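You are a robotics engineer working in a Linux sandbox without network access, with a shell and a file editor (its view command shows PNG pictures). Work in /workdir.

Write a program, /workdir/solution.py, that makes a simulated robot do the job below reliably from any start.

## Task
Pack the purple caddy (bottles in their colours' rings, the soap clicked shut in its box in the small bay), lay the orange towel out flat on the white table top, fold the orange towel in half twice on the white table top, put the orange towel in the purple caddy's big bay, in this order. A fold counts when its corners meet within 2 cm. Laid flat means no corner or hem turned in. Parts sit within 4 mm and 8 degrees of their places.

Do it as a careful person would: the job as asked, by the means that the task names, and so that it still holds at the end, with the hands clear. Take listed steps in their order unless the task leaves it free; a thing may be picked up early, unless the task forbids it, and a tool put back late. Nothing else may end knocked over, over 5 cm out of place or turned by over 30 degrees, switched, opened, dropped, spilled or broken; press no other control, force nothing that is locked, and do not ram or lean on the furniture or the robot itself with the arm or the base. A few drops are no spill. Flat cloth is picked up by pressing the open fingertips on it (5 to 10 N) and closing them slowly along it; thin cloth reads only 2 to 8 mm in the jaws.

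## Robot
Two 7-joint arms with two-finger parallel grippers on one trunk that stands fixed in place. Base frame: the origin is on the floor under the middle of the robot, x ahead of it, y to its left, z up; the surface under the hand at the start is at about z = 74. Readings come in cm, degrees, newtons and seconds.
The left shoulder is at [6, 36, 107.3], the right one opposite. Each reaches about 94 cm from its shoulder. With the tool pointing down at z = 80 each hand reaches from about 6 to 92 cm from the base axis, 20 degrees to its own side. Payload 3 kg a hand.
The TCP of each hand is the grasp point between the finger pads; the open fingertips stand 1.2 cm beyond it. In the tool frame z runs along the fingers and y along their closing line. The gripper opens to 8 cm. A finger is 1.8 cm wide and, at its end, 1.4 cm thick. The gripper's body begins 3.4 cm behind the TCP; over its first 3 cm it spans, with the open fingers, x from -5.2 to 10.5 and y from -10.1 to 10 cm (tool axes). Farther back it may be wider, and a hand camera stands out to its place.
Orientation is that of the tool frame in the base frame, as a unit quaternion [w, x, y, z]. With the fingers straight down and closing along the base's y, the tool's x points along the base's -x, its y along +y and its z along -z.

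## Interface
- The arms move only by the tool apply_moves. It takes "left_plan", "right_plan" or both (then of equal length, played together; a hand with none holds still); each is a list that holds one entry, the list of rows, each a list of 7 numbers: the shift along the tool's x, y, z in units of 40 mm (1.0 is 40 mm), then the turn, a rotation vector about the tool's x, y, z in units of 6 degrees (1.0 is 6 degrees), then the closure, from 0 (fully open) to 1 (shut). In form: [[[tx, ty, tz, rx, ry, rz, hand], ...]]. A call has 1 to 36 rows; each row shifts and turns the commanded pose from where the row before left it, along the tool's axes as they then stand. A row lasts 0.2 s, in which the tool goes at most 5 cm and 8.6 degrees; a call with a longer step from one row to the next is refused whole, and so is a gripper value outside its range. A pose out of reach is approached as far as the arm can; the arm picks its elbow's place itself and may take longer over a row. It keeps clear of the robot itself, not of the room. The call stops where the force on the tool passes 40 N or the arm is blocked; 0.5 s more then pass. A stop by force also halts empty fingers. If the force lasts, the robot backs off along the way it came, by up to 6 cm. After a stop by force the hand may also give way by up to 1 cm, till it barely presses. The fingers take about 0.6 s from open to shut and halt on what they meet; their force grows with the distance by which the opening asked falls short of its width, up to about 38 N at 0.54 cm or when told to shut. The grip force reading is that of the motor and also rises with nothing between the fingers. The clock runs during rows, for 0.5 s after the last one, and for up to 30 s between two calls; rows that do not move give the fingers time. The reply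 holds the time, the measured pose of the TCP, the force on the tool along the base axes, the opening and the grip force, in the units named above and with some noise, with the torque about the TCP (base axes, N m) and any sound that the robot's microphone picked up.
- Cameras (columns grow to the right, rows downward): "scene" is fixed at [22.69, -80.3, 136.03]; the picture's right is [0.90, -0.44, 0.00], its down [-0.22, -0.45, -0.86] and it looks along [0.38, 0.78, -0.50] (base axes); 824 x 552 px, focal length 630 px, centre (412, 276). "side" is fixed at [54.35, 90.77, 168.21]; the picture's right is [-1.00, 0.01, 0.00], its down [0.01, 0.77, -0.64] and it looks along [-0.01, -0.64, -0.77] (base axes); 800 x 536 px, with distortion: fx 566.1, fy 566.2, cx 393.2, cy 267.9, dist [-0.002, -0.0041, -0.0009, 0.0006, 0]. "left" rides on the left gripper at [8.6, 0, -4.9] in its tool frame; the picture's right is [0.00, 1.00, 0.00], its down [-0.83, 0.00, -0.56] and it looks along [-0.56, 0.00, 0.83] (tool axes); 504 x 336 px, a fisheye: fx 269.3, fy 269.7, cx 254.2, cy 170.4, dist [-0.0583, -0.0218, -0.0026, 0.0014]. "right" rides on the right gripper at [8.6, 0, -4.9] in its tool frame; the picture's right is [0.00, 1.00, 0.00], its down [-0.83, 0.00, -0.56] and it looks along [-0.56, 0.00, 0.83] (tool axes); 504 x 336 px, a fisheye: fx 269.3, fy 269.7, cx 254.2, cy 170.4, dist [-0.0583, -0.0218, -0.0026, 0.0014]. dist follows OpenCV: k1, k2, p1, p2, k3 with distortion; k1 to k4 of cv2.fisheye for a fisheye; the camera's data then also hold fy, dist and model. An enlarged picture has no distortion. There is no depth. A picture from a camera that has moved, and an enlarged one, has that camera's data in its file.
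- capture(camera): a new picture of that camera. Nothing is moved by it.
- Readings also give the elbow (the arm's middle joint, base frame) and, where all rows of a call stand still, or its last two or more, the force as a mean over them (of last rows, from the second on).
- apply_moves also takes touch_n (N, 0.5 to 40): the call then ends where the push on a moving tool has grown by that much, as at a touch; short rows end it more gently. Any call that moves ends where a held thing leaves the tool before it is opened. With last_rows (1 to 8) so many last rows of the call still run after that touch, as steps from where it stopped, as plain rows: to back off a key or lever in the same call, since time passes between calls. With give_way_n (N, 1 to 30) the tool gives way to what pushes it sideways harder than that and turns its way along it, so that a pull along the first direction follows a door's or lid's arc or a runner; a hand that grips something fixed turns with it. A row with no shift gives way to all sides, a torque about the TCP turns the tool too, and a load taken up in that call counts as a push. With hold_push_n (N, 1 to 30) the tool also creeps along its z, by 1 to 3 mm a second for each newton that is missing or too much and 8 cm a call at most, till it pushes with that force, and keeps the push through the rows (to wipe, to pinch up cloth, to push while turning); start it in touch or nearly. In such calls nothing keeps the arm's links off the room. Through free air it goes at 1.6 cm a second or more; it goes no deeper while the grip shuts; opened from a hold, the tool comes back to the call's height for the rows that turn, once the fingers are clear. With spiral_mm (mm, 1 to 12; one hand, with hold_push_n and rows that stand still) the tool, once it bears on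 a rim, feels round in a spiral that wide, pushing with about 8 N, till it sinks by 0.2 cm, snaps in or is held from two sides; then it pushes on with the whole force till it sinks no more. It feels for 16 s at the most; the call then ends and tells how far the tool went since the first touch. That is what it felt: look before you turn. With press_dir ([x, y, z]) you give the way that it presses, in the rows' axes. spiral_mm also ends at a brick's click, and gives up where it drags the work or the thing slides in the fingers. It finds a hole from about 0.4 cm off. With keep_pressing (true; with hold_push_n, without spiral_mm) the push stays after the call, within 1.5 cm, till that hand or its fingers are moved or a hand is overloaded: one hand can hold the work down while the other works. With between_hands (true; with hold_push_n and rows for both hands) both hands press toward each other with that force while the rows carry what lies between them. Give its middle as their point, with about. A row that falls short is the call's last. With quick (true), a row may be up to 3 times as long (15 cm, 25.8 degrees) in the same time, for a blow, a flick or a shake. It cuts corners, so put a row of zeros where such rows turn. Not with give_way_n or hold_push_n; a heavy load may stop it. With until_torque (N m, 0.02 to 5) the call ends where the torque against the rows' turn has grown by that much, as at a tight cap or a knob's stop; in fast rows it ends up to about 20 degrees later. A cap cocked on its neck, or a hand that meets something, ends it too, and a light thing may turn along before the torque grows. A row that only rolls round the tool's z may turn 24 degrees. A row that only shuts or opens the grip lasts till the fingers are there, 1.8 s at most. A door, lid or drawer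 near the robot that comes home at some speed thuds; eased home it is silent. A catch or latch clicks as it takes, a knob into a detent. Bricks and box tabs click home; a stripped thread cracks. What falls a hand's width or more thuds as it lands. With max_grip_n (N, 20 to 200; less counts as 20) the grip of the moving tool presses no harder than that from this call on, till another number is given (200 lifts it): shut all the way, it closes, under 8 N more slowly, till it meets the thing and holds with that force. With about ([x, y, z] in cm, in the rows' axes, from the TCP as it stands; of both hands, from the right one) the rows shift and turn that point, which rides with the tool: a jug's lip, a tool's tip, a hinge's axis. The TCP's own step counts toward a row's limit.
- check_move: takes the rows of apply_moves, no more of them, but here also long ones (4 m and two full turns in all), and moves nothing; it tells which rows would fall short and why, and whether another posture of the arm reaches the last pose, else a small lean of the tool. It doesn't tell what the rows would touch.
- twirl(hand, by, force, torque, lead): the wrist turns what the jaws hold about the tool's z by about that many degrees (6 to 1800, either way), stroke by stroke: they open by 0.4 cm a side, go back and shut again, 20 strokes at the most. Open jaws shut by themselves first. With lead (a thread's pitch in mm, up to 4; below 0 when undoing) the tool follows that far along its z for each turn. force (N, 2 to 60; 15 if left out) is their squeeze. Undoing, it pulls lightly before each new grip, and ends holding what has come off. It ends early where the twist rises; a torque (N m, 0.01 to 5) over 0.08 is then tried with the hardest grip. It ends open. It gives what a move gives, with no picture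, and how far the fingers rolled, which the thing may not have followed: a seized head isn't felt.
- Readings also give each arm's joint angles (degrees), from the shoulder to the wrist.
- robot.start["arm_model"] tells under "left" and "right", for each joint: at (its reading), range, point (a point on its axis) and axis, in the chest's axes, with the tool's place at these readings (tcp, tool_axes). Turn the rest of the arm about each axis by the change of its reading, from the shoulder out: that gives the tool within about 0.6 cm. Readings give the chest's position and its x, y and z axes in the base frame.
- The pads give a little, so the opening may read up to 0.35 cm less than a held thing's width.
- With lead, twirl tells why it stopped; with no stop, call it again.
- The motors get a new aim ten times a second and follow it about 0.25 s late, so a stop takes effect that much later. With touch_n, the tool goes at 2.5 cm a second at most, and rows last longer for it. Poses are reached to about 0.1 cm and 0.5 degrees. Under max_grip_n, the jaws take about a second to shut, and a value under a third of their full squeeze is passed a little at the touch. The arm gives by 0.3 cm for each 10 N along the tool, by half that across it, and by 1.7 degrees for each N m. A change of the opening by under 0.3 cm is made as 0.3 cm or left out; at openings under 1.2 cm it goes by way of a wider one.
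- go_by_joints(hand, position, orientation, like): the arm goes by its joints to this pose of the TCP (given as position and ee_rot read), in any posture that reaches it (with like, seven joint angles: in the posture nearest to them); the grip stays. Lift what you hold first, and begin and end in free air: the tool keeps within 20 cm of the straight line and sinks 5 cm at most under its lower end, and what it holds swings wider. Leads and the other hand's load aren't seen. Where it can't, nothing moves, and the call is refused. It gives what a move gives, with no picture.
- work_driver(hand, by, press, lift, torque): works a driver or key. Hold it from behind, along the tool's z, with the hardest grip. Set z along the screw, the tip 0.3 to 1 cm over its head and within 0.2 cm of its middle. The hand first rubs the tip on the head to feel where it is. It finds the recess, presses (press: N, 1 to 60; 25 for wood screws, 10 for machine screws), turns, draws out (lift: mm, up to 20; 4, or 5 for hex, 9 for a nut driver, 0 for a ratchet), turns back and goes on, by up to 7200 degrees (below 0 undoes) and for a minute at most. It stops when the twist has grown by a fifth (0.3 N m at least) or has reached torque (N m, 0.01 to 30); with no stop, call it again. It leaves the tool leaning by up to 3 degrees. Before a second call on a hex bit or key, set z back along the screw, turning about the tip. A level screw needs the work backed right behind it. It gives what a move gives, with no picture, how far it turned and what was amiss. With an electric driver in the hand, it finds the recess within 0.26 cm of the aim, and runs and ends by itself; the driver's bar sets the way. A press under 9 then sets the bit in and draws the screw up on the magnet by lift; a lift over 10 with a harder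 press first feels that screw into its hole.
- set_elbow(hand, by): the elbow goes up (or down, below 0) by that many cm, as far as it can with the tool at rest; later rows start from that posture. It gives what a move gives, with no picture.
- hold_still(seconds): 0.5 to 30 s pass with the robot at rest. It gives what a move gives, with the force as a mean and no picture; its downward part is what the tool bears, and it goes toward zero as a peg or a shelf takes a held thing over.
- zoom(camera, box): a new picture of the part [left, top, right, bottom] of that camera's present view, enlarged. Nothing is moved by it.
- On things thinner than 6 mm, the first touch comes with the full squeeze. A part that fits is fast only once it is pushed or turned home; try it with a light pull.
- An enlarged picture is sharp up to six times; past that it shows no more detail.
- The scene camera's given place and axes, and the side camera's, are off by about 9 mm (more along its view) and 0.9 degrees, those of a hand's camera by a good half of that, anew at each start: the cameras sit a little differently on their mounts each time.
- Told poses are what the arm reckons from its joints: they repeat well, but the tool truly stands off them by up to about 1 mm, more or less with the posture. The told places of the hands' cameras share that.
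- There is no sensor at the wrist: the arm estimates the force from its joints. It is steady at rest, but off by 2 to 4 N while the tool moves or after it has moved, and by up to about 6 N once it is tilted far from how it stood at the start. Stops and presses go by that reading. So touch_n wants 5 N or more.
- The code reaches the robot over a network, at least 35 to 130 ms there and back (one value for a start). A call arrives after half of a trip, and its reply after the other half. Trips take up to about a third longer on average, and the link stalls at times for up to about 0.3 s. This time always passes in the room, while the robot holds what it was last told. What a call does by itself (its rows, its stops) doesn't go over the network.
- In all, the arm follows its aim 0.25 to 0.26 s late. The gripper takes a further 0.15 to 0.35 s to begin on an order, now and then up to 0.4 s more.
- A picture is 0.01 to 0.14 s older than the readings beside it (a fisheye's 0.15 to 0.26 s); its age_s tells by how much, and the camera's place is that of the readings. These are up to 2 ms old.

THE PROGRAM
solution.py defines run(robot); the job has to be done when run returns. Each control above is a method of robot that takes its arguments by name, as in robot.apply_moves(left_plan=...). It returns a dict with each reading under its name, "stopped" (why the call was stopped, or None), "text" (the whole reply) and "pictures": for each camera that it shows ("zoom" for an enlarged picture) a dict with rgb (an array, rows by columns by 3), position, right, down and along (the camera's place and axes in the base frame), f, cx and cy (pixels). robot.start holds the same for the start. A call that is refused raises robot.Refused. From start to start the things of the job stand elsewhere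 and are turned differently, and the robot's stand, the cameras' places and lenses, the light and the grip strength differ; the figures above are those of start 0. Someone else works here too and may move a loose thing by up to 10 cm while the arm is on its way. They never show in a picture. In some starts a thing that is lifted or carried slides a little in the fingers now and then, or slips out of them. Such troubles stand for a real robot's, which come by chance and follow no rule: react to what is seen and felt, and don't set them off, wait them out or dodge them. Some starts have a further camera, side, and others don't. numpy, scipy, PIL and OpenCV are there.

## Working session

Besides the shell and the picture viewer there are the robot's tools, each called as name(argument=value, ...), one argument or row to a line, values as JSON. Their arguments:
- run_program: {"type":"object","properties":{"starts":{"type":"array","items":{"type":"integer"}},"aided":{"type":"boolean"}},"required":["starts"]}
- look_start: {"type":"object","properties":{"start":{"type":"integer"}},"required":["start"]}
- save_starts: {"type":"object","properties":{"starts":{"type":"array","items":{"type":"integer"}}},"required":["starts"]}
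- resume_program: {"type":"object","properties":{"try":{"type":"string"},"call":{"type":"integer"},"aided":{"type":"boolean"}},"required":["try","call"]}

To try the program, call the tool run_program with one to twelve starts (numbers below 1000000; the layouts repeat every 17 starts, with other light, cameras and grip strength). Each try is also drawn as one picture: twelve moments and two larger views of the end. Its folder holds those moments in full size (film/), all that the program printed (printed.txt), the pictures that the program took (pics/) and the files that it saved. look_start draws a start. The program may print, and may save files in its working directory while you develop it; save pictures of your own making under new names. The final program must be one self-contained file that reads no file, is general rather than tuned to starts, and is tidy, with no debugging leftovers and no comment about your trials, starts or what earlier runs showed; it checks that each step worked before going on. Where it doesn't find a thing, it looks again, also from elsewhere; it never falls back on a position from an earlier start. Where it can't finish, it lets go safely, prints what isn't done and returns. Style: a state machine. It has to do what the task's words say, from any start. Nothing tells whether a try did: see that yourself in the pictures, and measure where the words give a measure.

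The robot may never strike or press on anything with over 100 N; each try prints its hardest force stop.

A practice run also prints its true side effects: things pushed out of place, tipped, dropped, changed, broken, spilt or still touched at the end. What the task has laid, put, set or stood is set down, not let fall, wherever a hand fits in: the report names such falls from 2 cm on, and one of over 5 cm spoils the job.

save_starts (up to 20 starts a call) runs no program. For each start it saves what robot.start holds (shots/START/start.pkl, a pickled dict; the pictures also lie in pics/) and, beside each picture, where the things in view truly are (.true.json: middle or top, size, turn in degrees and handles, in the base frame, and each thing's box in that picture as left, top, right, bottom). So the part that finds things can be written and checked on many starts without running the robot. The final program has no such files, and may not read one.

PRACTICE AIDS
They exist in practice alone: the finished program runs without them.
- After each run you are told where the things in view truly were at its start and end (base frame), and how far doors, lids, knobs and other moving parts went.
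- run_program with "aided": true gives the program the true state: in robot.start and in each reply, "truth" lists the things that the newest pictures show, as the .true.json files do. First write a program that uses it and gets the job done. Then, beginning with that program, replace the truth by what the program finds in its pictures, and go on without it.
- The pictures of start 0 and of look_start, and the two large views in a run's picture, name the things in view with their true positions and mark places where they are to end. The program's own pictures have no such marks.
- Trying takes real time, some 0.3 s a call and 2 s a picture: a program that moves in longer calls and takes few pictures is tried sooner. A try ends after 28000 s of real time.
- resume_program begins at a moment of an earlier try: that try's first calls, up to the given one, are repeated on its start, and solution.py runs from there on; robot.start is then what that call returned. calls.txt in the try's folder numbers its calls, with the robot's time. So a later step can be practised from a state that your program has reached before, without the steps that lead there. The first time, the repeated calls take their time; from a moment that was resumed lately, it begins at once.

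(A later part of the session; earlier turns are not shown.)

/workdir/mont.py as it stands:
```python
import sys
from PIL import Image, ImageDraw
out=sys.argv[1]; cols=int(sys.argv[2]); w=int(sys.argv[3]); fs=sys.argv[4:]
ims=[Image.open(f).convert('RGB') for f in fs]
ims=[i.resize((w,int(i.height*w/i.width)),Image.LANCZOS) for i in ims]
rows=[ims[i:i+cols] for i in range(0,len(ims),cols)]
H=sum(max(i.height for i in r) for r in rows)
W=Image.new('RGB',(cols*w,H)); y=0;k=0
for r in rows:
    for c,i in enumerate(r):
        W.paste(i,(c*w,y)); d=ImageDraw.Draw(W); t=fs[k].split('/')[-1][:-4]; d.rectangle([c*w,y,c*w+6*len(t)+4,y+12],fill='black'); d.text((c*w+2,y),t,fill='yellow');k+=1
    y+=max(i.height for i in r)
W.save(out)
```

```bash
cd /workdir/dev && cat plan.py world.py
```

```text
# ---------------------------------------------------------------- planning

def lattice(*axes):
    return np.stack(np.meshgrid(*axes, indexing="ij"), axis=-1).reshape(-1, len(axes))


HAND_BODY = np.vstack([lattice([-3.4, 0.0, 3.4], np.linspace(-10.3, 10.3, 13), [-3.4]),
                       lattice(np.linspace(-5.4, 10.7, 10), [-2.0, 0.0, 2.0], [-3.4]),
                       lattice([-5.5, 0.0, 5.5], [-5.5, 0.0, 5.5], [-12.0])])


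def hand_points(pose, opening):
    """Points over the underside of the hand."""
    fingers = [lattice([-0.9, 0.9], [side * (opening / 2 + y) for side in (-1, 1) for y in (0.0, thick)], [z])
               for z, thick in ((TIP, 1.4), (-1.0, 2.0), (-3.0, 3.0))]
    return np.vstack([HAND_BODY] + fingers) @ pose.R.T + pose.p


class Obstacles:
    """Upright prisms round the given clouds of points, the table under them and the room to its left."""

    def __init__(self, clouds, left_edge):
        self.extents = np.array([(cloud[:, :2] @ BEARINGS).max(axis=0) for cloud in clouds])
        self.tops = np.array([cloud[:, 2].max() for cloud in clouds])
        self.left_edge = left_edge

    def gap(self, points):
        """The least distance of these points from the prisms."""
        beside = ((points[:, :2] @ BEARINGS)[:, None] - self.extents).max(axis=2)
        return float(np.maximum(beside, points[:, 2:] - self.tops).min())

    def clearance(self, points):
        return min(self.gap(points), points[:, 2].min() - TABLE_Z + 0.6, self.left_edge + 3.5 - points[:, 1].max())


PITCHES = (0.0, -10.0, 10.0, -20.0, 20.0, -30.0, 30.0, -40.0)


def open_for(thing):
    return min(FULL_OPENING, thing.size[1] + 1.7)


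def open_from(thing):
    return min(FULL_OPENING, thing.size[1] + 1.1)


def best_hold(hand, thing, pitch, opening, obstacles):
    """The best pose of the hand round the thing with that pitch and its score, which is below zero if there is none."""
    best = (-1.0, None)
    for yaw in thing.yaw + np.arange(0.0, 360.0, 180.0 if thing.cap is None else 15.0):
        pose = Pose(thing.place(UP * thing.hold), yaw, direction(yaw) * pitch)
        reach = min(reach_margin(hand, pose), reach_margin(hand, pose.at_height(92.0)), 4.0)
        if reach > 0.0:
            room = min(obstacles.clearance(hand_points(pose, opening)) - 0.2, 1.5)
            score = min(reach, 9.0 * room) + 0.1 * (reach + room) - 0.002 * abs(wrist_roll(hand, pose)[0])
            if room > 0.0 and max(score, 0.01) > best[0]:
                best = (max(score, 0.01), unwound(hand, pose))
    return best


@dataclass(frozen=True)
class Transfer:
    """How one hand takes a thing and sets it down as `goal`."""
    hand: str
    pitch: float
    take: Pose
    put: Pose
    goal: Thing
    score: float


def best_transfer(thing, goal, round_thing, round_goal, pitches=PITCHES):
    """The best way for one hand to bring the thing to its goal, or None."""
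    options = []
    for hand in HANDS:
        for pitch in pitches:
            takes, take = best_hold(hand, thing, pitch, open_for(thing), round_thing)
            puts, put = best_hold(hand, goal, pitch, open_from(thing), round_goal) if takes > 0 else (-1.0, None)
            if puts > 0:
                score = min(takes, puts) + 0.1 * (takes + puts) - 0.06 * abs(pitch)
                options.append(Transfer(hand, pitch, take, put, goal, score))
    return max(options, key=lambda option: option.score, default=None)


def arc(hand, start, end, count=6):
    """Poses from start to end that keep their distance from the shoulder."""
    start, end = unwound(hand, start), unwound(hand, end)
    spokes = [(pose.p - SHOULDER[hand])[:2] for pose in (start, end)]
    poses = []
    for s in np.linspace(0.0, 1.0, count + 1):
        pose = start.toward(end, s)
        spoke = direction(np.interp(s, [0, 1], [heading(v) for v in spokes])) * np.interp(s, [0, 1], [norm(v) for v in spokes])
        poses.append(replace(pose, p=at(SHOULDER[hand][:2] + spoke, pose.p[2])))
    return poses


@dataclass(frozen=True)
class Load:
    """A thing in a hand, kept in the tool's frame."""
    thing: Thing

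    @staticmethod
    def of(thing, pose):
        return Load(replace(thing, p=pose.R.T @ (thing.p - pose.p), R=pose.R.T @ thing.R))

    def at(self, pose):
        return replace(self.thing, p=pose.R @ self.thing.p + pose.p, R=pose.R @ self.thing.R)

    def pose_for(self, goal, near):
        """The tool pose close to `near` in which the thing stands as the goal does, or as its like."""
        now = self.at(near)
        spin = 0.0 if goal.cap is not None else wrap(goal.yaw - now.yaw, 180.0)
        R = turn_z(now.yaw + spin) @ self.thing.R.T
        return Pose.of(goal.p - R @ self.thing.p, R)


# --------------------------------------------------------------- the table

class World:
    """Where the table and the things on it were last seen."""

    def __init__(self):
        self.low, self.high = np.array([15.0, -90.0]), np.array([115.0, 90.0])
        self.caddy = None
        self.rings = {}               # colour: place in the caddy
        self.loose = {}               # name: thing that stands on the table
        self.packed = {}              # name: thing that is in the caddy
        self.towel = []               # clouds of points round the towel

    def goal(self, thing):
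        """The thing as it is to stand in the end."""
        if thing.cap is not None:
            return thing.standing(self.caddy.place(self.rings[thing.colour]), 0.0)
        if thing.name == BOX.name:
            return thing.standing(self.caddy.place(SMALL_BAY), self.caddy.yaw + 90.0)
        box = self.loose[BOX.name]
        return thing.standing(box.place(UP * (SOAP_SEAT if thing.name == SOAP.name else LID_SEAT)), box.yaw)

    def things(self, *but):
        every = list(self.loose.values()) + [self.goal(thing) for thing in self.packed.values()]
        return [thing for thing in every if thing.name not in but]

    def lookalikes(self, thing):
        """What else has this thing's colour."""
        rings = [Thing("ring", colour, RING, p=self.caddy.place(place)) for colour, place in self.rings.items()]
        return [other for other in self.things(thing.name) + rings if other.colour == thing.colour]

    def obstacles(self, *but):
        clouds = [self.caddy.place(part) for part in CADDY_PARTS]
        for thing in self.things(*but):
            clouds += [thing.points] if thing.cap is None else [thing.points, thing.place(thing.cap)]
        return Obstacles(clouds + self.towel, self.high[1])

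    def free_spots(self, thing, near):
        """Places on the table with room round them, those close to `near` first."""
        obstacles = self.obstacles(thing.name)
        spots = lattice(np.arange(self.low[0] + 6.0, self.high[0] - 8.0, 3.0),
                        np.arange(self.low[1] + 6.0, self.high[1] - 8.0, 3.0), [TABLE_Z])
        gaps = np.array([min(obstacles.gap(spot[None]), 10.0) for spot in spots])
        cost = np.linalg.norm(spots[:, :2] - near[:2], axis=1) - 4.0 * gaps
        return [spots[k] for k in np.argsort(cost) if gaps[k] > thing.size[0] / 2 + 2.0]

    def transfer(self, thing, goal):
        """The next step toward the goal: all the way, or to a spot from where a hand can go on."""
        into_box = thing.name in (SOAP.name, LID.name)
        round_thing, round_goal = self.obstacles(thing.name), self.obstacles(thing.name, BOX.name * into_box)
        direct = best_transfer(thing, goal, round_thing, round_goal, PITCHES[:5])
        if direct is not None and direct.score > 0.5:
            return direct
        options = [] if direct is None else [(direct.score + 1.0, direct)]
        handy = (SHOULDER["left"] + SHOULDER["right"]) / 2 + [42.0, 0.0, 0.0]
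        for spot in self.free_spots(thing, handy)[:24:2]:
            for yaw in (0.0,) if thing.cap is not None else (0.0, 90.0, 45.0, 135.0):
                stop = thing.standing(spot, yaw)
                second = best_transfer(stop, goal, round_thing, round_goal, PITCHES[:3])
                first = second and best_transfer(thing, stop, round_thing, round_thing)
                if first and norm(spot - thing.p) + abs(wrap(yaw - thing.yaw, 180.0)) * (thing.cap is None) > 5.0:
                    options.append((min(first.score, second.score) + 0.1 * (first.score + second.score), first))
            if options and max(score for score, _ in options) > 3.0:
                break
        if not options:
            raise Setback(f"no hand finds a way to move the {thing.name}")
        return max(options, key=lambda option: option[0])[1]

    def follow(self, view, name, reach, load=None):
        """Looks for a loose thing within reach of its last place and notes the new one; None if it is not seen."""
        thing = self.loose[name]
        hiders = self.lookalikes(thing) + ([load] if load else [])
        for span in sorted({2.0, reach}):
            for outline in outlines(view, thing, span, hiders)[:2]:
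                found, misfit = fitted(thing, [outline])
                if norm(found.p - thing.p) > 1.0 or misfit > 0.08:
                    found, misfit = min((found, misfit), fitted_any_way_round(found, [outline]), key=lambda fit: fit[1])
                log('   follow', name, 'whole', outline.whole, 'misfit', misfit, 'moved', found.p - thing.p)  # DBG
                if misfit < 0.12 and outline.whole > (0.45 if norm(found.p - thing.p) < 1.0 else 0.9):
                    self.loose[name] = found
                    return found
        return None
```

```bash
cd /workdir/dev && cat hands.py survey.py packing.py dbg.py x_run.py
```

```text
# --------------------------------------------------------------- the hands

GATE = {h: Pose(np.array([30.0, 48.0 * SIDE[h], 110.0]), 10.0 * SIDE[h]) for h in HANDS}
PARK = {h: Pose(np.array([18.0, 70.0 * SIDE[h], 110.0]), 30.0 * SIDE[h]) for h in HANDS}
FREE_Z = 93.0                 # an empty hand passes over everything at this height


class Hands:
    """Moves over the table, and taking and setting down rigid things."""

    def __init__(self, rig, world):
        self.rig, self.world = rig, world
        self.loads = {}               # hand: the thing that it holds
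        self.looks = {}               # hand: that thing as its camera showed it

    def route(self, hand, goal):
        """Up, round and down to the goal. The hand turns only where it stays over the table."""
        start = self.rig.aim[hand]
        bound = [np.inf, self.world.high[1] - 9.0, np.inf]
        across = arc(hand, *[replace(pose, p=np.minimum(pose.p, bound)) for pose in (start, goal)], 8)
        height = FREE_Z
        if hand in self.loads:
            fine = [a.toward(b, s) for a, b in zip([start] + across, across + [unwound(hand, goal)]) for s in (0.0, 0.35, 0.7)]
            height = self.clear_of_things(hand, fine, TABLE_Z)[0].p[2]
        return [pose.at_height(max(pose.p[2], height)) for pose in [start] + across + [goal]] + [goal]

    def clear_of_things(self, hand, poses, height):
        """The poses at the least level, from that height on, at which the hand and its load clear everything."""
        obstacles = self.world.obstacles()
        while True:
            poses = [pose.at_height(height) for pose in poses]
            clouds = (np.vstack([hand_points(pose, 7.0), self.loads[hand].at(pose).hull[::3]]) for pose in poses)
            if all(cloud[:, 2].min() > TABLE_Z + 2.0 and obstacles.gap(cloud) > 2.0 for cloud in clouds):
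                return poses
            height += 1.0

    def travel(self, hand, goal):
        rig = self.rig
        if self.parked(hand):
            rig.go({hand: GATE[hand]})
        if hand not in self.loads and abs(rig.arms[hand].posture(rig.aim[hand]) - rig.joints(hand)).max() > 60.0:
            rig.go({hand: rig.aim[hand].at_height(max(rig.aim[hand].p[2], FREE_Z))})
            rig.go({hand: self.route(hand, self.home(hand))})
            rig.untwist(hand)
        rig.go({hand: self.route(hand, goal)})

    def home(self, hand):
        """A pose high over the table's near side in which the arm is at ease."""
        y = np.clip(self.rig.aim[hand].p[1], *sorted((SIDE[hand] * 5.0, SIDE[hand] * 45.0)))
        return Pose(np.array([45.0, min(y, self.world.high[1] - 18.0), 106.0]))

    def parked(self, hand):
        return norm(self.rig.aim[hand].p - PARK[hand].p) < 10.0

    def park(self, hand):
        if not self.parked(hand):
            self.travel(hand, GATE[hand])
            self.rig.go({hand: PARK[hand]})

    def take_turn(self, hand):
        self.park(OTHER[hand])

    def take(self, name, goal_of):
        """Grips the thing and lifts it; returns the transfer that it was taken for."""
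        rig, world = self.rig, self.world
        plan = world.transfer(world.loose[name], goal_of())
        for _ in range(4):
            thing, hand = world.loose[name], plan.hand
            log('take', name, hand, 'pitch', plan.pitch, 'score', plan.score, plan.take.p, plan.take.yaw, '->', plan.put.p, plan.put.yaw)  # DBG
            self.take_turn(hand)
            rig.opening[hand] = FULL_OPENING
            self.travel(hand, plan.take.at_height(max(thing.hull[:, 2].max() + 6.5, 86.0)))
            found = world.follow(rig.look(hand), name, 12.0)
            report(rig, found, 'before the grip')  # DBG
            if found is None:
                raise Setback(f"the {name} is not where it was")
            if norm(found.p - thing.p) < 1.0 and (thing.cap is not None or abs(wrap(found.yaw - thing.yaw, 180.0)) < 10.0):
                break
            plan = world.transfer(found, goal_of())
        else:
            raise Setback(f"the {name} does not stay in its place")
        pose = Load.of(thing, plan.take).pose_for(found, plan.take)
        rig.opening[hand] = open_for(thing)
        rig.go({hand: pose.at_height(found.hull[:, 2].max() + TIP + 1.0)})
        if rig.move({hand: pose}, 0.5, touch_n=8.0):
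            raise Setback(f"the fingers met something on their way round the {name}")
        rig.settle(hand, pose)
        rig.grip({hand: 0.0})
        st(rig, 'gripped', [hand])  # DBG
        if not -0.45 < rig.width(hand) - thing.size[1] < 0.3:
            raise Setback(f"the jaws read {rig.width(hand):.1f} cm round the {name}")
        self.loads[hand] = Load.of(world.loose.pop(name), rig.pose(hand))
        self.looks.pop(hand, None)
        self.check_load(hand, rig.look(hand))
        rig.go({hand: rig.aim[hand].raised(2.5)}, 2.0)
        return plan

    def check_load(self, hand, view):
        """Notes how the thing has slid in the fingers since it was last seen there; returns it as it hangs."""
        pose, load = self.rig.pose(hand), self.loads[hand]
        thing = load.at(pose)
        if self.rig.width(hand) < thing.size[1] - 1.0:
            raise Setback(f"the {thing.name} is no longer in the fingers")
        before = self.looks.get(hand, load).at(pose)
        x, y, z = pose.R.T
        ways = np.array([[*(0.5 * x), 0, 0, 0], [*(0.3 * y), 0, 0, 0], [*(0.5 * z), 0, 0, 0], [0, 0, 0, *(2.0 * y)]]).T
        report(self.rig, thing, 'load as known')  # DBG
        for outline in outlines(view, before, 2.0, self.world.lookalikes(thing))[:1]:
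            found, misfit = fitted(before, [outline], ways)
            change = abs(outline.misfit(found.points) - outline.misfit(before.points)).mean()
            log('   in hand', len(outline.normals), 'misfit', misfit, 'change', change, 'shift', pose.R.T @ (found.centre - before.centre), 'turn', Rotation.from_matrix(found.R @ before.R.T).as_rotvec(degrees=True) @ pose.R)  # DBG
            if hand not in self.looks:
                thing = thing.nudged(np.r_[y * (y @ (found.p - before.p)), np.zeros(3)])
            elif change > 0.08:
                thing = Load.of(thing, before).at(found)
                report(self.rig, thing, 'load after SLIDE')  # DBG
            else:
                break
            self.loads[hand], self.looks[hand] = Load.of(thing, pose), Load.of(found, pose)
        return thing

    def lower(self, hand, pose, lead, force=8.0):
        """Brings the load down on its place from `lead` above it; returns by how much it stayed too high."""
        rig = self.rig
        rig.go({hand: pose.at_height(max(rig.aim[hand].p[2], pose.p[2] + lead))})
        rig.go({hand: pose.raised(lead)}, 3.0)
        rig.settle(hand, pose.raised(lead))
        rig.move({hand: rig.aim[hand].raised(-lead - 0.35)}, 0.3, touch_n=force)
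        st(rig, 'lowered', [hand])  # DBG
        return rig.pose(hand).p[2] - pose.p[2]

    def release(self, hand):
        """Opens the fingers and draws them up; returns the thing where it was left."""
        rig = self.rig
        thing = self.loads.pop(hand).at(rig.pose(hand))
        rig.grip({hand: open_from(thing)})
        rig.go({hand: rig.aim[hand].at_height(max(thing.hull[:, 2].max() + 6.5, 86.0))}, 3.0)
        rig.opening[hand] = FULL_OPENING
        return thing


# ------------------------------------------------------------- looking round

class Survey:
    """Finds the table and what is on it with the cameras on the hands."""

    def __init__(self, rig, world, hands):
        self.rig, self.world, self.hands = rig, world, hands

    def overview(self, hand, x, y):
        self.hands.travel(hand, Pose(np.array([x, y, 112.0]), 0.0, np.array([-12.0, 0.0])))
        return self.rig.look(hand)

    def sweep(self, hand, y):
        return [self.overview(hand, x, y) for x in (43.0, 63.0)]

    def find_caddy(self, views):
        """Notes the caddy, the way round that it stands and which ring is where."""
        world, best = self.world, 0.3
        for caddy, _ in candidates(views, [CADDY], world.low, world.high)[:2]:
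            for flip in (0.0, 180.0):
                caddy = caddy.nudged(np.r_[np.zeros(5), flip])
                for places in (RING_PLACES, RING_PLACES[::-1]):
                    rings = {bottle.colour: place for bottle, place in zip(BOTTLES, places)}
                    shown = np.mean([max(ring_at(view, colour, caddy.place(place + UP * RING_HEIGHT), 2.0)[1]
                                         for view in views) for colour, place in rings.items()])
                    log('  caddy', caddy.p, caddy.yaw, 'rings', shown)  # DBG
                    if shown > best:
                        best, world.caddy, world.rings = shown, caddy, rings
        return world.caddy is not None

    def find_loose(self, views, makes):
        """Notes where these things stand; returns those that the views do not show."""
        world = self.world
        for make in makes:
            world.loose.pop(make.name, None)
        for colour in {make.colour for make in makes}:
            wanted = [make for make in makes if make.colour == colour]
            found = candidates(views, wanted, world.low, world.high, world.lookalikes(wanted[0]))[:len(wanted)]
            if len(found) == len(wanted):
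                found.sort(key=lambda entry: -unevenness(entry[1], entry[0]))
                log('  found', colour, [(thing.p, thing.yaw, unevenness(view, thing)) for thing, view in found])  # DBG
                for make, (thing, _) in zip(wanted, found):
                    world.loose[make.name] = make.standing(thing.p, thing.yaw)
        return [make for make in makes if make.name not in world.loose]

    def find_towel(self, views):
        """Notes the room that the towel takes up."""
        charts = [Chart(view, self.world.low, self.world.high, 0.4, UP * (TABLE_Z + 1.5)) for view in views]
        patches = [(chart, part) for chart in charts for part in chart.parts(chart.mask("orange"), 5.0, 60.0)[:1]]
        whole = [(chart, part) for chart, part in patches if not (chart.grown(part, 1.0) & ~chart.seen).any()]
        if patches:
            border = np.vstack([chart.border(part) for chart, part in (whole[:1] or patches)])
            core = (border + border.mean(axis=0)) / 2
            self.world.towel = [np.array([at(xy, TABLE_Z + z) for xy in ring]) for ring, z in ((border, 4.5), (core, 9.5))]

    def calibrate(self, hand, views, middle):
        """Views the place from several sides to learn how the camera sits on the hand; returns the things refitted."""
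        world, side = self.world, SIDE[hand]
        spoke = middle[:2] - SHOULDER[hand][:2]
        middle = SHOULDER[hand][:2] + unit(spoke) * np.clip(norm(spoke), 42.0, 66.0)
        for yaw, shift, z in ((75.0, -7.0, 96.0), (-85.0, 2.0, 102.0), (-170.0, -3.0, 95.0)):
            xy = np.minimum(middle + [0.0, shift], [np.inf, world.high[1] - 12.0])
            self.hands.travel(hand, Pose(at(xy, z), heading(spoke) + side * yaw))
            views.append(self.rig.look(hand))
        things = [world.caddy] + list(world.loose.values())
        sightings = {thing: [outline for view in views for outline in outlines(view, thing, 3.0, world.lookalikes(thing))[:1]]
                     for thing in things}
        self.rig.mounts[hand], things, misfit = calibrated({thing: seen for thing, seen in sightings.items() if seen})
        for view in views:
            view.remount(self.rig.mounts[hand])
        log('mount', hand, self.rig.mounts[hand], 'misfit', misfit, [len(s) for s in sightings.values()])  # DBG
        if misfit > 0.08:
            raise Setback(f"the views of the {hand} camera do not agree")
        return {thing.name: thing for thing in things}

    def first_look(self):
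        rig, world = self.rig, self.world
        lanes = {"left": rig.aim["left"].p[1] - 8.0, "right": rig.aim["right"].p[1] - 15.0}
        views = {hand: self.sweep(hand, lanes[hand]) for hand in HANDS}
        for shift in (-20.0, -40.0, None):
            if self.find_caddy(views["right"] + views["left"]):
                break
            if shift is None:
                raise Setback("the caddy is not to be seen")
            views["right"] += self.sweep("right", max(lanes["right"] + shift, -65.0))
        world.low, world.high = table_round(views["left"] + views["right"], world.caddy)
        makes = BOTTLES + [SOAP, BOX, LID]
        if self.find_loose(views["left"] + views["right"], makes):
            self.search(makes)
        self.find_towel(views["right"] + views["left"])
        self.hands.take_turn("right")
        world.caddy = self.calibrate("right", views["right"], world.caddy.place([-10.0, 0.0, 0.0]))[CADDY.name]
        self.hands.take_turn("left")
        middle = np.mean([thing.p for thing in world.loose.values()], axis=0)
        found = self.calibrate("left", views["left"], middle)
        world.loose.update({name: thing for name, thing in found.items() if name in world.loose})
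        world.low, world.high = table_round(views["left"] + views["right"], world.caddy)
        log('table', world.low - world.caddy.p[:2], world.high - world.caddy.p[:2], world.rings)  # DBG

    def search(self, makes):
        """Looks over the table, lane by lane, till all these things are found."""
        world, views = self.world, []
        for hand, y in (("left", world.high[1] - 20.0), ("right", world.caddy.p[1] + 22.0),
                        ("left", world.high[1] - 32.0), ("right", world.caddy.p[1])):
            self.hands.take_turn(hand)
            views += self.sweep(hand, y)
            missing = self.find_loose(views, makes)
            if not missing:
                return
        raise Setback("not to be seen: " + ", ".join(make.name for make in missing))


# ------------------------------------------------------------------ packing

class Packing:
    """The steps that fill the caddy."""

    def __init__(self, rig, world, hands):
        self.rig, self.world, self.hands = rig, world, hands

    def bring(self, name):
        """Carries a loose thing to its goal, by way of a stop on the table if no hand spans the distance.
        Returns the hand that set it down and the thing as it was left."""
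        world, hands = self.world, self.hands
        for _ in range(4):
            thing = world.loose[name]
            plan = hands.take(name, lambda: world.goal(thing))
            if norm(plan.goal.p - world.goal(thing).p) < 1.0:
                self.seat(plan)
                return plan.hand, hands.release(plan.hand)
            hands.travel(plan.hand, plan.put.raised(4.0))
            hands.check_load(plan.hand, self.rig.look(plan.hand))
            hands.lower(plan.hand, hands.loads[plan.hand].pose_for(plan.goal, plan.put), 1.0, 6.0)
            world.loose[name] = hands.release(plan.hand)
        raise Setback(f"the {name} does not get nearer to its place")

    def seat(self, plan):
        """Lines the load up with its place, as one picture shows both, and lowers it there."""
        rig, world, hands, hand = self.rig, self.world, self.hands, plan.hand
        thing, pose = plan.goal, plan.put
        sight = [3.0, 0.0, 17.0] if thing.cap is not None else [-6.0, 0.0, 21.0] if thing.name == BOX.name else [2.5, 0.0, 13.5]
        depth = RING_HEIGHT if thing.cap is not None else {BOX.name: 2.7, SOAP.name: 2.4, LID.name: 0.4}[thing.name]
        for _ in range(3):
            lookout = replace(pose, p=world.goal(thing).p + UP * depth - pose.R @ sight)
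            if reach_margin(hand, lookout) < 0.5:
                lookout = pose.at_height(lookout.p[2] + 4.0)
            hands.travel(hand, hands.clear_of_things(hand, [lookout], lookout.p[2])[0])
            view = rig.look(hand)
            if self.find_place(view, thing, hands.check_load(hand, view)) > 1.0:
                pose = hands.loads[hand].pose_for(world.goal(thing), pose)
                continue
            pose = hands.loads[hand].pose_for(world.goal(thing), pose)
            high = hands.lower(hand, pose.raised(0.4 * (thing.name == SOAP.name)), depth + 0.6)
            log('   stays high by', high)  # DBG
            if high < 0.7:
                return
        raise Setback(f"the {thing.name} does not go into its place")

    def find_place(self, view, thing, load):
        """Notes where the thing's place is in this view; returns how far that is from where it was thought to be."""
        world = self.world
        before = world.goal(thing).p
        if thing.cap is not None:
            top = before + UP * RING_HEIGHT
            found, shown = ring_at(view, thing.colour, top, 1.0)
            log('   ring', found - top, shown)  # DBG
            if shown < 0.4:
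                raise Setback(f"the {thing.colour} ring is not where it was")
            world.caddy = world.caddy.nudged(np.r_[found - top, np.zeros(3)])
            report(self.rig, world.caddy, 'by ring')  # DBG
        elif thing.name == BOX.name:
            seen = outlines(view, world.caddy, 3.0, [load] + list(world.things()))[:1]
            caddy, misfit = fitted(world.caddy, seen, ON_TABLE * [1.0, 1.0, 0.03]) if seen else (None, 1.0)
            log('   caddy', seen and len(seen[0].normals), misfit, caddy and caddy.p - world.caddy.p)  # DBG
            if misfit > 0.12 or norm(caddy.p - world.caddy.p) > 1.0:
                raise Setback("the caddy is not where it was")
            world.caddy = caddy
            report(self.rig, world.caddy, 'by corner')  # DBG
        elif world.follow(view, BOX.name, 12.0, load) is None:
            raise Setback("the soap box is not where it was")
        else: report(self.rig, world.loose[BOX.name], 'as target')  # DBG
        return norm(world.goal(thing).p - before)

    def off_place(self, hand, thing):
        """How far the thing, as this hand's camera shows it, is from its goal."""
        goal = self.world.goal(thing)
        seen = outlines(self.rig.look(hand), goal, 1.5, [] if thing.name == LID.name else self.world.lookalikes(thing))[:1]
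        if not seen:
            return np.inf
        found, misfit = fitted(goal, seen)
        log('   placed', thing.name, len(seen[0].normals), misfit, found.p - goal.p, wrap(found.yaw - goal.yaw))  # DBG
        report(self.rig, found, 'placed'); report(self.rig, goal, 'goal')  # DBG
        return norm(found.p - goal.p)

    def bottle(self, bottle):
        hand, _ = self.bring(bottle.name)
        self.off_place(hand, bottle)
        self.world.packed[bottle.name] = bottle

    def soap(self):
        hand, _ = self.bring(SOAP.name)
        self.off_place(hand, SOAP)

    def lid(self):
        rig, world = self.rig, self.world
        hand, lid = self.bring(LID.name)
        self.off_place(hand, LID)
        top = Pose(at(lid.p, TABLE_Z + SHUT_BOX.size[2] + TIP), rig.aim[hand].yaw)
        rig.opening[hand] = 1.0
        rig.sounds = ""
        rig.go({hand: top.raised(1.5)})
        rig.move({hand: top.raised(-1.5)}, 0.2, touch_n=30.0)
        st(rig, 'pressed', [hand])  # DBG
        rig.opening[hand] = FULL_OPENING
        rig.go({hand: top.raised(8.0)})
        box = world.loose[BOX.name]
        world.loose[BOX.name] = SHUT_BOX.standing(box.p, box.yaw)

    def box(self):
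        hand, _ = self.bring(BOX.name)
        self.off_place(hand, SHUT_BOX)
        self.world.packed[BOX.name] = SHUT_BOX

# ---- development helpers
import time as _time, pickle as _pickle
_T0 = _time.time()
def log(*a):
    print('[%4.0f]' % (_time.time() - _T0), *[_r(x) for x in a], flush=True, file=_LOG)
_LOG = open('log.txt', 'a') if __name__ != 'lib' else None
def _r(x):
    if isinstance(x, np.ndarray): return np.round(x, 2).tolist()
    if isinstance(x, (list, tuple)): return [_r(y) for y in x]
    return round(float(x), 2) if isinstance(x, (float, np.floating)) else x
def truth(rig, cam='scene'):
    r = rig.robot.capture(camera=cam)
    return {t['name']: t for t in r.get('truth', [])}
def st(rig, tag, hands=HANDS):
    log(tag, rig.state['time_s'], *[f"{h[0]} {rig.state[h+'_position']} F{rig.state[h+'_force']} w{rig.width(h)} J{np.round(rig.state[h+'_joint angles']).astype(int).tolist()}" for h in hands], rig.sounds, rig.state.get('stopped') and rig.state['stopped'][:90]); rig.sounds = ''
_NAMES = {'red bottle': 'rinse bottle', 'green bottle': 'shampoo bottle', 'soap': 'soap bar', 'soap box': 'soap box', 'lid': 'soap box lid', 'caddy': 'bath caddy'}
def true_of(rig, name):
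    return {t['name']: t for t in rig.state.get('truth') or []}.get(_NAMES.get(name, name))
def report(rig, thing, tag):
    t = thing and true_of(rig, thing.name)
    if not t: return
    c = thing.place(UP * t['size'][2] / 2)
    log('   error', thing.name, tag, c - t['centre'], 'yaw', 0. if thing.cap is not None else wrap(thing.yaw - t['yaw'] - 90 * (thing.name == 'caddy'), 180.), 'true tilt', t.get('tilt'), 'at', t['centre'])

def run(robot):
    rig, world = Rig(robot), World()
    hands = Hands(rig, world); survey = Survey(rig, world, hands); packing = Packing(rig, world, hands)
    try:
        survey.first_look()
        rig.state['truth'] = robot.start.get('truth')
        for t in [world.caddy] + list(world.loose.values()): report(rig, t, 'survey')
        for b in BOTTLES: packing.bottle(b)
        packing.soap(); packing.lid(); packing.box()
        for h in HANDS: hands.park(h)
        log('ALL DONE')
    except Setback as e:
        st(rig, 'SETBACK ' + str(e))
        for c in ('left', 'right', 'scene'): log({k: (v.get('centre'), v.get('tilt'), v.get('yaw')) for k, v in truth(rig, c).items()})
```

```bash
cd /workdir; ls runs | tail -20; grep -n -A60 "take lid" runs/025_start6/log.txt | cut -c1-260 | head -60
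```

```text
021_start0
022_start0
023_start0
023_start10
023_start18
023_start21
023_start3
023_start41
024_start0
024_start15
024_start3
025_start1
025_start10
025_start15
025_start2
025_start4
025_start5
025_start6
025_start7
026_start4
66:[ 206] take lid left pitch 0.0 score 5.26 [58.02, 23.64, 76.2] -0.45 -> [67.6, 23.82, 79.4] -76.54
67-[ 211]    follow lid whole 0.73 misfit 0.05 moved [-0.04, 0.1, 0.0]
68-[ 211]    error lid before the grip [-0.02, 0.03, 0.0] yaw -0.06 true tilt 0 at [58.0, 23.7, 75.3]
69-[ 215] gripped 231.8 l [57.99, 23.72, 76.16] F[0.8, 0.4, 0.8] w5.67 J[1, 32, 11, 128, -16, 22, 25]  None
70-[ 217]    error lid load as known [-0.02, 0.03, 0.01] yaw -0.06 true tilt 0 at [58.0, 23.7, 75.3]
71-[ 217]    in hand 26 misfit 0.06 change 0.06 shift [0.12, 0.1, -0.27] turn [0.0, -1.53, -0.0]
72-[ 226]    error lid load as known [0.11, 0.03, 0.03] yaw -0.25 true tilt 0 at [68.1, 21.4, 90.2]
73-[ 226]    in hand 21 misfit 0.02 change 0.06 shift [-0.04, -0.09, 0.11] turn [-0.0, -0.66, 0.0]
74-[ 226]    follow soap box whole 0.48 misfit 0.02 moved [0.29, 0.11, 0.0]
75-[ 226]    error soap box as target [0.09, 0.14, 0.0] yaw 0.66 true tilt 0 at [67.8, 23.8, 75.8]
76-[ 232] lowered 245.3 l [67.88, 23.87, 79.75] F[-1.3, 1.2, 0.7] w5.67 J[-12, 41, 24, 107, -26, 38, -47]  stopped in row 5 (left hand): the force on the tool changed by as much as was asked; the c
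77-[ 232]    stays high by 0.39
78-[ 235]    placed lid 48 0.19 [-0.32, 0.12, 0.0] 0.98
79-[ 235]    error lid placed [0.07, 0.06, -0.4] yaw 1.64 true tilt 7 at [67.5, 24.0, 78.9]
80-[ 235]    error lid goal [0.39, -0.06, -0.4] yaw 0.66 true tilt 7 at [67.5, 24.0, 78.9]
81-[ 239] pressed 253.9 l [68.0, 23.87, 81.43] F[-0.8, 0.6, 2.6] w0.94 J[-13, 39, 25, 107, -25, 39, -48]  stopped in row 14 (left hand): the force on the tool changed by as much as was asked; the 
82-[ 240] take soap box left pitch 0.0 score 5.24 [67.89, 23.94, 78.5] -75.34 -> [51.48, -23.56, 79.0] -89.89
83-[ 244]    follow soap box whole 1.0 misfit 0.19 moved [-1.0, 0.13, 0.0]
84-[ 244]    follow soap box whole 1.0 misfit 0.2 moved [-1.01, 0.15, 0.0]
85-[ 244] SETBACK the soap box is not where it was 259.7 l [67.79, 24.03, 86.19] F[-0.9, 0.8, -0.5] w8.01 J[-14, 33, 27, 109, -21, 43, -51] r [17.93, -69.92, 109.97] F[-0.1, 0.4, -1.7] w8.01 J[-52, -36, -16, 148, -10, 68, -32]  None
86-[ 245] {'soap box': ([68.0, 23.8, 75.8], 0, -76.0), 'soap bar': ([67.9, 23.8, 76.9], 0, -76.0), 'shampoo bottle': ([51.4, -31.8, 80.0], 0, 135.0), 'rinse bottle': ([51.6, -38.2, 80.0], 0, 152.0), 'soap box lid': ([66.7, 24.1, 78.6], 28, 98.0), 'orange towel
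87-[ 245] {'soap box': ([68.0, 23.8, 75.8], 0, -76.0), 'soap bar': ([67.9, 23.8, 76.9], 0, -76.0), 'shampoo bottle': ([51.4, -31.8, 80.0], 0, 135.0), 'rinse bottle': ([51.6, -38.2, 80.0], 0, 152.0), 'soap box lid': ([66.7, 24.1, 78.6], 28, 98.0), 'orange towel
88-[ 246] {'soap box': ([68.0, 23.8, 75.8], 0, -76.0), 'soap bar': ([67.9, 23.8, 76.9], 0, -76.0), 'shampoo bottle': ([51.4, -31.8, 80.0], 0, 135.0), 'rinse bottle': ([51.6, -38.2, 80.0], 0, 152.0), 'soap box lid': ([66.7, 24.1, 78.6], 28, 98.0), 'orange towel
```

```bash
cd /workdir && grep -n -A70 "take soap " runs/025_start1/log.txt | cut -c1-220 | head -80; tail -12 runs/025_start15/log.txt | cut -c1-300
```

```text
43:[ 149] take soap left pitch 0.0 score 5.29 [78.77, 27.06, 77.25] 25.78 -> [63.24, 25.11, 78.45] -58.09
44-[ 160]    follow soap whole 1.0 misfit 0.02 moved [-0.03, -0.01, 0.0]
45-[ 160]    error soap before the grip [-0.06, -0.05, 0.0] yaw 0.02 true tilt 0 at [78.8, 27.1, 75.7]
46-[ 164] gripped 177.2 l [78.71, 26.99, 77.22] F[-0.6, 0.6, 0.6] w3.54 J[-19, 64, 36, 75, -41, 54, 51]  None
47-[ 168]    error soap load as known [-0.16, -0.05, 0.0] yaw 0.02 true tilt 0 at [78.9, 27.1, 75.7]
48-[ 169]    in hand 22 misfit 0.01 change 0.05 shift [0.09, -0.0, -0.06] turn [-0.0, -1.3, -0.0]
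49-[ 178]    error soap load as known [0.02, 0.14, 0.35] yaw 0.42 true tilt 1 at [64.5, 22.7, 89.2]
50-[ 178]    in hand 23 misfit 0.0 change 0.03 shift [-0.2, -0.0, 0.38] turn [0.0, 0.05, -0.0]
51-[ 178]    follow soap box whole 1.0 misfit 0.04 moved [0.02, 0.13, 0.0]
52-[ 178]    error soap box as target [-0.04, 0.05, 0.0] yaw -0.05 true tilt 0 at [63.3, 25.2, 75.8]
53-[ 185] lowered 192.4 l [63.2, 25.25, 78.83] F[-0.1, -0.1, 0.4] w3.54 J[-40, 51, 52, 115, -58, 46, -12]  stopped in row 12 (left hand): the force on the tool changed by as much as was asked; the 
54-[ 185]    stays high by 0.01
55-[ 190]    placed soap 48 0.1 [0.28, -0.08, 0.0] 0.05
56-[ 190]    error soap placed [0.14, -0.13, 0.0] yaw -1.0 true tilt 0 at [63.4, 25.3, 76.9]
57-[ 190]    error soap goal [-0.14, -0.05, 0.0] yaw -1.05 true tilt 0 at [63.4, 25.3, 76.9]
58-[ 190] take lid left pitch 0.0 score 5.32 [44.25, 13.44, 76.2] -132.87 -> [63.26, 25.25, 79.4] -58.05
59-[ 195]    follow lid whole 1.0 misfit 0.04 moved [0.09, 0.02, 0.0]
60-[ 195]    error lid before the grip [0.05, -0.04, 0.0] yaw 0.04 true tilt 0 at [44.3, 13.5, 75.3]
61-[ 201] gripped 208.3 l [44.42, 13.47, 76.28] F[-1.5, 1.0, 3.7] w5.63 J[-39, 50, 59, 138, -78, 42, -52]  None
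62-[ 203]    error lid load as known [-0.05, 0.06, 0.0] yaw 0.04 true tilt 0 at [44.4, 13.4, 75.3]
63-[ 203]    in hand 27 misfit 0.03 change 0.08 shift [0.14, 0.11, -0.17] turn [-0.0, 0.62, -0.0]
64-[ 212]    error lid load as known [0.02, 0.05, -0.06] yaw -0.4 true tilt 0 at [64.6, 23.1, 90.2]
65-[ 212]    in hand 21 misfit 0.02 change 0.03 shift [0.0, -0.0, 0.16] turn [-0.0, -1.32, 0.0]
66-[ 212]    follow soap box whole 0.62 misfit 0.11 moved [0.45, 0.31, 0.0]
67-[ 212]    error soap box as target [0.02, 0.16, 0.0] yaw 1.57 true tilt 0 at [63.7, 25.4, 75.8]
68-[ 218] lowered 222.1 l [63.72, 25.54, 79.88] F[-0.1, 0.6, 1.0] w5.63 J[-40, 49, 51, 115, -56, 45, -11]  stopped in row 5 (left hand): the force on the tool changed by as much as was asked; the c
69-[ 218]    stays high by 0.4
70-[ 222]    placed lid 48 0.07 [-0.12, -0.08, 0.0] -1.22
71-[ 222]    error lid placed [-0.11, 0.08, 0.0] yaw -0.65 true tilt 0 at [63.7, 25.4, 78.5]
72-[ 222]    error lid goal [0.02, 0.16, 0.0] yaw 0.57 true tilt 0 at [63.7, 25.4, 78.5]
73-[ 226] pressed 230.7 l [63.84, 25.49, 80.93] F[0.9, 0.0, 2.6] w1.01 J[-40, 48, 52, 115, -54, 46, -12] heard: snap stopped in row 15 (left hand): the force on the tool changed by as much as was asked; the 
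74:[ 227] take soap box left pitch 10.0 score 3.39 [63.72, 25.56, 78.5] -55.43 -> [41.6, -33.69, 79.0] -89.88
75-[ 236]    follow soap box whole 1.0 misfit 0.03 moved [-0.08, -0.06, 0.0]
76-[ 236]    error soap box before the grip [-0.07, 0.09, 0.0] yaw 0.4 true tilt 0 at [63.7, 25.4, 75.8]
77-[ 241] gripped 252.1 l [63.69, 25.57, 78.5] F[-0.6, -1.0, 0.8] w5.65 J[11, 33, -1, 122, 22, 20, -66]  None
78-[ 242]    error soap box load as known [-0.17, 0.09, 0.0] yaw 0.4 true tilt 0 at [63.8, 25.4, 75.8]
79-[ 242]    in hand 19 misfit 0.01 change 0.07 shift [0.1, 0.11, -0.52] turn [0.0, 1.96, -0.0]
80-[ 253]    error soap box load as known [0.01, 0.13, 0.02] yaw -0.1 true tilt 0 at [41.6, -24.3, 94.1]
81-[ 253]    in hand 19 misfit 0.01 change 0.01 shift [0.02, 0.02, -0.08] turn [0.0, 0.38, -0.0]
82-[ 253]    caddy 26 0.05 [0.03, -0.19, 0.0]
83-[ 253]    error caddy by corner [0.04, -0.09, 0.0] yaw 0.04 true tilt 0 at [58.0, -40.0, 76.9]
84-[ 260] lowered 266.9 l [41.65, -33.89, 78.99] F[0.5, 0.6, 6.2] w5.65 J[57, 61, 8, 68, -3, 42, -27]  None
85-[ 260]    stays high by -0.01
86-[ 263]    placed soap box 48 0.11 [0.05, -0.24, 0.0] 0.13
87-[ 263]    error soap box placed [-0.01, 0.01, 0.0] yaw 0.17 true tilt 0 at [41.7, -34.1, 76.3]
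88-[ 263]    error soap box goal [-0.06, 0.25, 0.0] yaw 0.04 true tilt 0 at [41.7, -34.1, 76.3]
89-[ 269] ALL DONE
[ 276]    follow soap box whole 1.0 misfit 0.04 moved [-0.07, -0.22, 0.0]
[ 276]    error soap box before the grip [0.01, -0.13, 0.0] yaw 0.08 true tilt 0 at [51.2, 28.9, 75.8]
[ 281] gripped 292.0 r [51.3, 28.82, 78.52] F[-0.8, 0.4, -0.9] w5.63 J[-95, -76, 132, 60, 34, 52, 61]  None
[ 283]    error soap box load as known [0.01, -0.13, 0.0] yaw 0.08 true tilt 0 at [51.2, 28.9, 75.8]
[ 283]    in hand 19 misfit 0.0 change 0.06 shift [0.1, -0.07, -0.62] turn [-0.0, 1.41, -0.0]
[ 294]    error soap box load as known [-0.19, 0.0, 0.05] yaw 0.0 true tilt 0 at [31.7, -33.7, 96.1]
[ 294]    in hand 19 misfit 0.01 change 0.01 shift [0.04, -0.03, -0.15] turn [-0.0, 0.03, -0.0]
[ 294]    caddy [] 1.0 None
[ 294] SETBACK the caddy is not where it was 301.0 l [18.11, 70.06, 110.0] F[-0.2, -0.8, 1.1] w8.01 J[-40, -39, -26, 147, -17, 70, -25] r [31.65, -33.76, 98.87] F[1.3, 0.0, -2.1] w5.63 J[-30, -69, 55, 171, 32, 68, 74]  None
[ 296] {'soap box': ([31.7, -33.7, 96.1], 0, -90.0), 'soap bar': ([31.4, -33.7, 97.2], 0, 90.0), 'shampoo bottle': ([31.5, -42.0, 80.0], 0, -49.0), 'rinse bottle': ([31.7, -48.3, 80.0], 0, -156.0), 'soap box lid': ([31.7, -33.7, 98.7], 0, -90.0), 'orange towel': ([46.7, -7.3, 76.3], None, None), 'wh
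[ 296] {'soap box': ([31.7, -33.7, 96.1], 0, -90.0), 'soap bar': ([31.4, -33.7, 97.2], 0, 90.0), 'shampoo bottle': ([31.5, -42.0, 80.0], 0, -49.0), 'rinse bottle': ([31.7, -48.3, 80.0], 0, -156.0), 'soap box lid': ([31.7, -33.7, 98.7], 0, -90.0), 'orange towel': ([46.7, -7.3, 76.3], None, None), 'wh
[ 297] {'soap box': ([31.7, -33.7, 96.1], 0, -90.0), 'soap bar': ([31.4, -33.7, 97.2], 0, 90.0), 'shampoo bottle': ([31.5, -42.0, 80.0], 0, -49.0), 'rinse bottle': ([31.7, -48.3, 80.0], 0, -156.0), 'soap box lid': ([31.7, -33.7, 98.7], 0, -90.0), 'orange towel': ([46.7, -7.3, 76.3], None, None), 'wh
```

```bash
cd /workdir && for s in 2 4 5; do echo "== $s"; tail -8 runs/025_start$s/log.txt | cut -c1-330 | head -6; tail -9 runs/025_start$s/calls.txt | cut -c1-200; done; ls runs/025_start2 runs/025_start2/pics | head -60
```

```text
== 2
[ 102]    error green bottle before the grip [0.2, 0.09, 0.0] yaw 0.0 true tilt 0 at [43.6, 25.5, 79.5]
[ 107] gripped 132.1 r [43.83, 25.53, 82.17] F[0.0, -1.0, 0.2] w3.89 J[46, 54, 15, 74, -6, 60, 50]  None
[ 109]    error green bottle load as known [0.2, 0.09, 0.0] yaw 0.0 true tilt 0 at [43.6, 25.5, 79.5]
[ 109]    in hand 19 misfit 0.01 change 0.04 shift [-0.01, -0.05, 0.21] turn [-0.0, -0.81, -0.0]
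[ 111] SETBACK the right hand did not get to [ 41.  -32.9  93.1]: stopped in row 4 (right hand): the held thing left the tool; the commanded pose is now the measured one 135.7 l [18.14, 70.09, 109.85] F[-0.1, -1.4, -1.6] w8.0 J[-61, -35, -9, 148, -5, 67, -36] r [43.84, 25.56, 94.04] F[0.2, -1.1, 0.0] w0.0 J[46, 44, 16, 73, -4, 7
[ 112] {'soap box': ([54.7, 40.5, 75.8], 0, -64.0), 'soap bar': ([73.1, 25.6, 75.7], 0, -133.0), 'shampoo bottle': ([48.5, 30.2, 76.0], 90, 149.0), 'rinse bottle': ([36.8, -43.1, 80.0], 0, -21.0), 'soap box lid': ([62.9, 23.7, 75.3], 0, -96.0), 'orange towel': ([56.9, 0.7, 76.5], None, None), 'white table top': (None, None, -90.
68 130.4 s apply_moves
69 132.1 s apply_moves
70 133.1 s hold_still
71 133.2 s capture
72 134.2 s apply_moves
73 135.7 s apply_moves
74 135.7 s capture
75 135.8 s capture
76 135.8 s capture
== 4
[ 128]    error green bottle before the grip [-0.08, -0.04, 0.0] yaw 0.0 true tilt 0 at [42.7, 28.8, 79.5]
[ 132] gripped 138.1 r [42.61, 28.75, 82.07] F[-2.3, -2.1, 0.1] w3.93 J[43, 52, 21, 84, -14, 40, -34]  None
[ 134]    error green bottle load as known [0.02, -0.04, 0.0] yaw 0.0 true tilt 0 at [42.6, 28.8, 79.5]
[ 134]    in hand 22 misfit 0.01 change 0.09 shift [-0.32, 0.12, 0.96] turn [0.0, -0.7, 0.0]
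[ 136] SETBACK the right hand did not get to [ 41.5 -41.9  94.1]: stopped in row 4 (right hand): the held thing left the tool; the commanded pose is now the measured one 141.9 l [18.0, 70.02, 109.96] F[0.9, 0.0, -0.2] w7.99 J[-52, -36, -17, 147, -11, 68, -31] r [42.62, 28.77, 93.6] F[0.5, -0.3, 0.2] w0.0 J[41, 41, 24, 84, -11, 5
[ 138] {'soap box': ([52.9, 30.5, 75.8], 0, -3.0), 'soap bar': ([49.6, 18.1, 75.7], 0, 48.0), 'shampoo bottle': ([42.7, 28.9, 79.5], 0, -1.0), 'rinse bottle': ([41.6, -48.1, 80.0], 0, 151.0), 'soap box lid': ([69.7, 23.2, 75.3], 0, 7.0), 'orange towel': ([60.4, -3.1, 76.7], None, None), 'white table top': (None, None, -90.0), "p
69 136.9 s apply_moves
70 138.1 s apply_moves
71 139.2 s hold_still
72 139.4 s capture
73 140.5 s apply_moves
74 141.9 s apply_moves
75 142.0 s capture
76 142.1 s capture
77 142.3 s capture
== 5
[  89]    error red bottle before the grip [-0.0, -0.01, 0.0] yaw 0.0 true tilt 0 at [38.8, 29.7, 79.5]
[  94] gripped 101.6 r [38.82, 29.64, 82.19] F[1.2, 1.5, 1.1] w3.89 J[44, 54, 24, 78, -12, 51, -85]  None
[  96]    error red bottle load as known [-0.0, -0.01, 0.0] yaw 0.0 true tilt 0 at [38.8, 29.7, 79.5]
[  96]    in hand 23 misfit 0.01 change 0.04 shift [-0.38, 0.07, 0.55] turn [0.0, 3.93, -0.0]
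[ 103] SETBACK the right hand did not get to [ 41.8 -48.1  94.1]: stopped in row 22 (right hand): the held thing left the tool; the commanded pose is now the measured one 108.8 l [18.07, 70.05, 110.05] F[0.4, 1.8, -0.4] w8.0 J[-60, -35, -9, 148, -6, 68, -35] r [53.19, -32.84, 93.96] F[1.2, -0.1, 0.8] w2.08 J[2, -2, 1, 144, 9, 34
[ 105] {'soap box': ([69.3, 21.7, 75.8], 0, 90.0), 'soap bar': ([61.0, 14.1, 75.7], 0, -91.0), 'shampoo bottle': ([41.7, 6.3, 79.5], 0, -10.0), 'rinse bottle': ([54.8, -43.7, 76.5], 90, -56.0), 'soap box lid': ([51.7, 22.7, 75.3], 0, 36.0), 'orange towel': ([60.8, -7.5, 76.6], None, None), 'white table top': (None, None, -90.0),
46 99.9 s apply_moves
47 101.6 s apply_moves
48 102.7 s hold_still
49 102.8 s capture
50 103.9 s apply_moves
51 108.8 s apply_moves
52 108.9 s capture
53 109.0 s capture
54 109.1 s capture
runs/025_start2:
calls.txt
film
film.png
log.txt
pics
printed.txt
solution.py

runs/025_start2/pics:
000_left.json
000_left.png
000_right.json
000_right.png
000_scene.json
000_scene.png
000_side.json
000_side.png
003_left.json
003_left.png
007_left.json
007_left.png
011_right.json
011_right.png
014_right.json
014_right.png
021_right.json
021_right.png
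025_right.json
025_right.png
029_right.json
029_right.png
037_left.json
037_left.png
041_left.json
041_left.png
045_left.json
045_left.png
053_right.json
053_right.png
061_right.json
061_right.png
067_right.json
067_right.png
077_right.json
077_right.png
081_right.json
081_right.png
089_right.json
089_right.png
092_left.json
092_left.png
093_right.json
093_right.png
094_scene.json
094_scene.png
```

```bash
cd /workdir && ls runs/025_start5/pics | tail -8; python3 mont.py /tmp/m.png 2 800 runs/025_start2/pics/092_left.png runs/025_start2/pics/093_right.png runs/025_start2/pics/094_scene.png $(ls runs/025_start5/pics/*_right.png | tail -1)
```

```text
062_right.json
062_right.png
066_left.json
066_left.png
067_right.json
067_right.png
068_scene.json
068_scene.png
```

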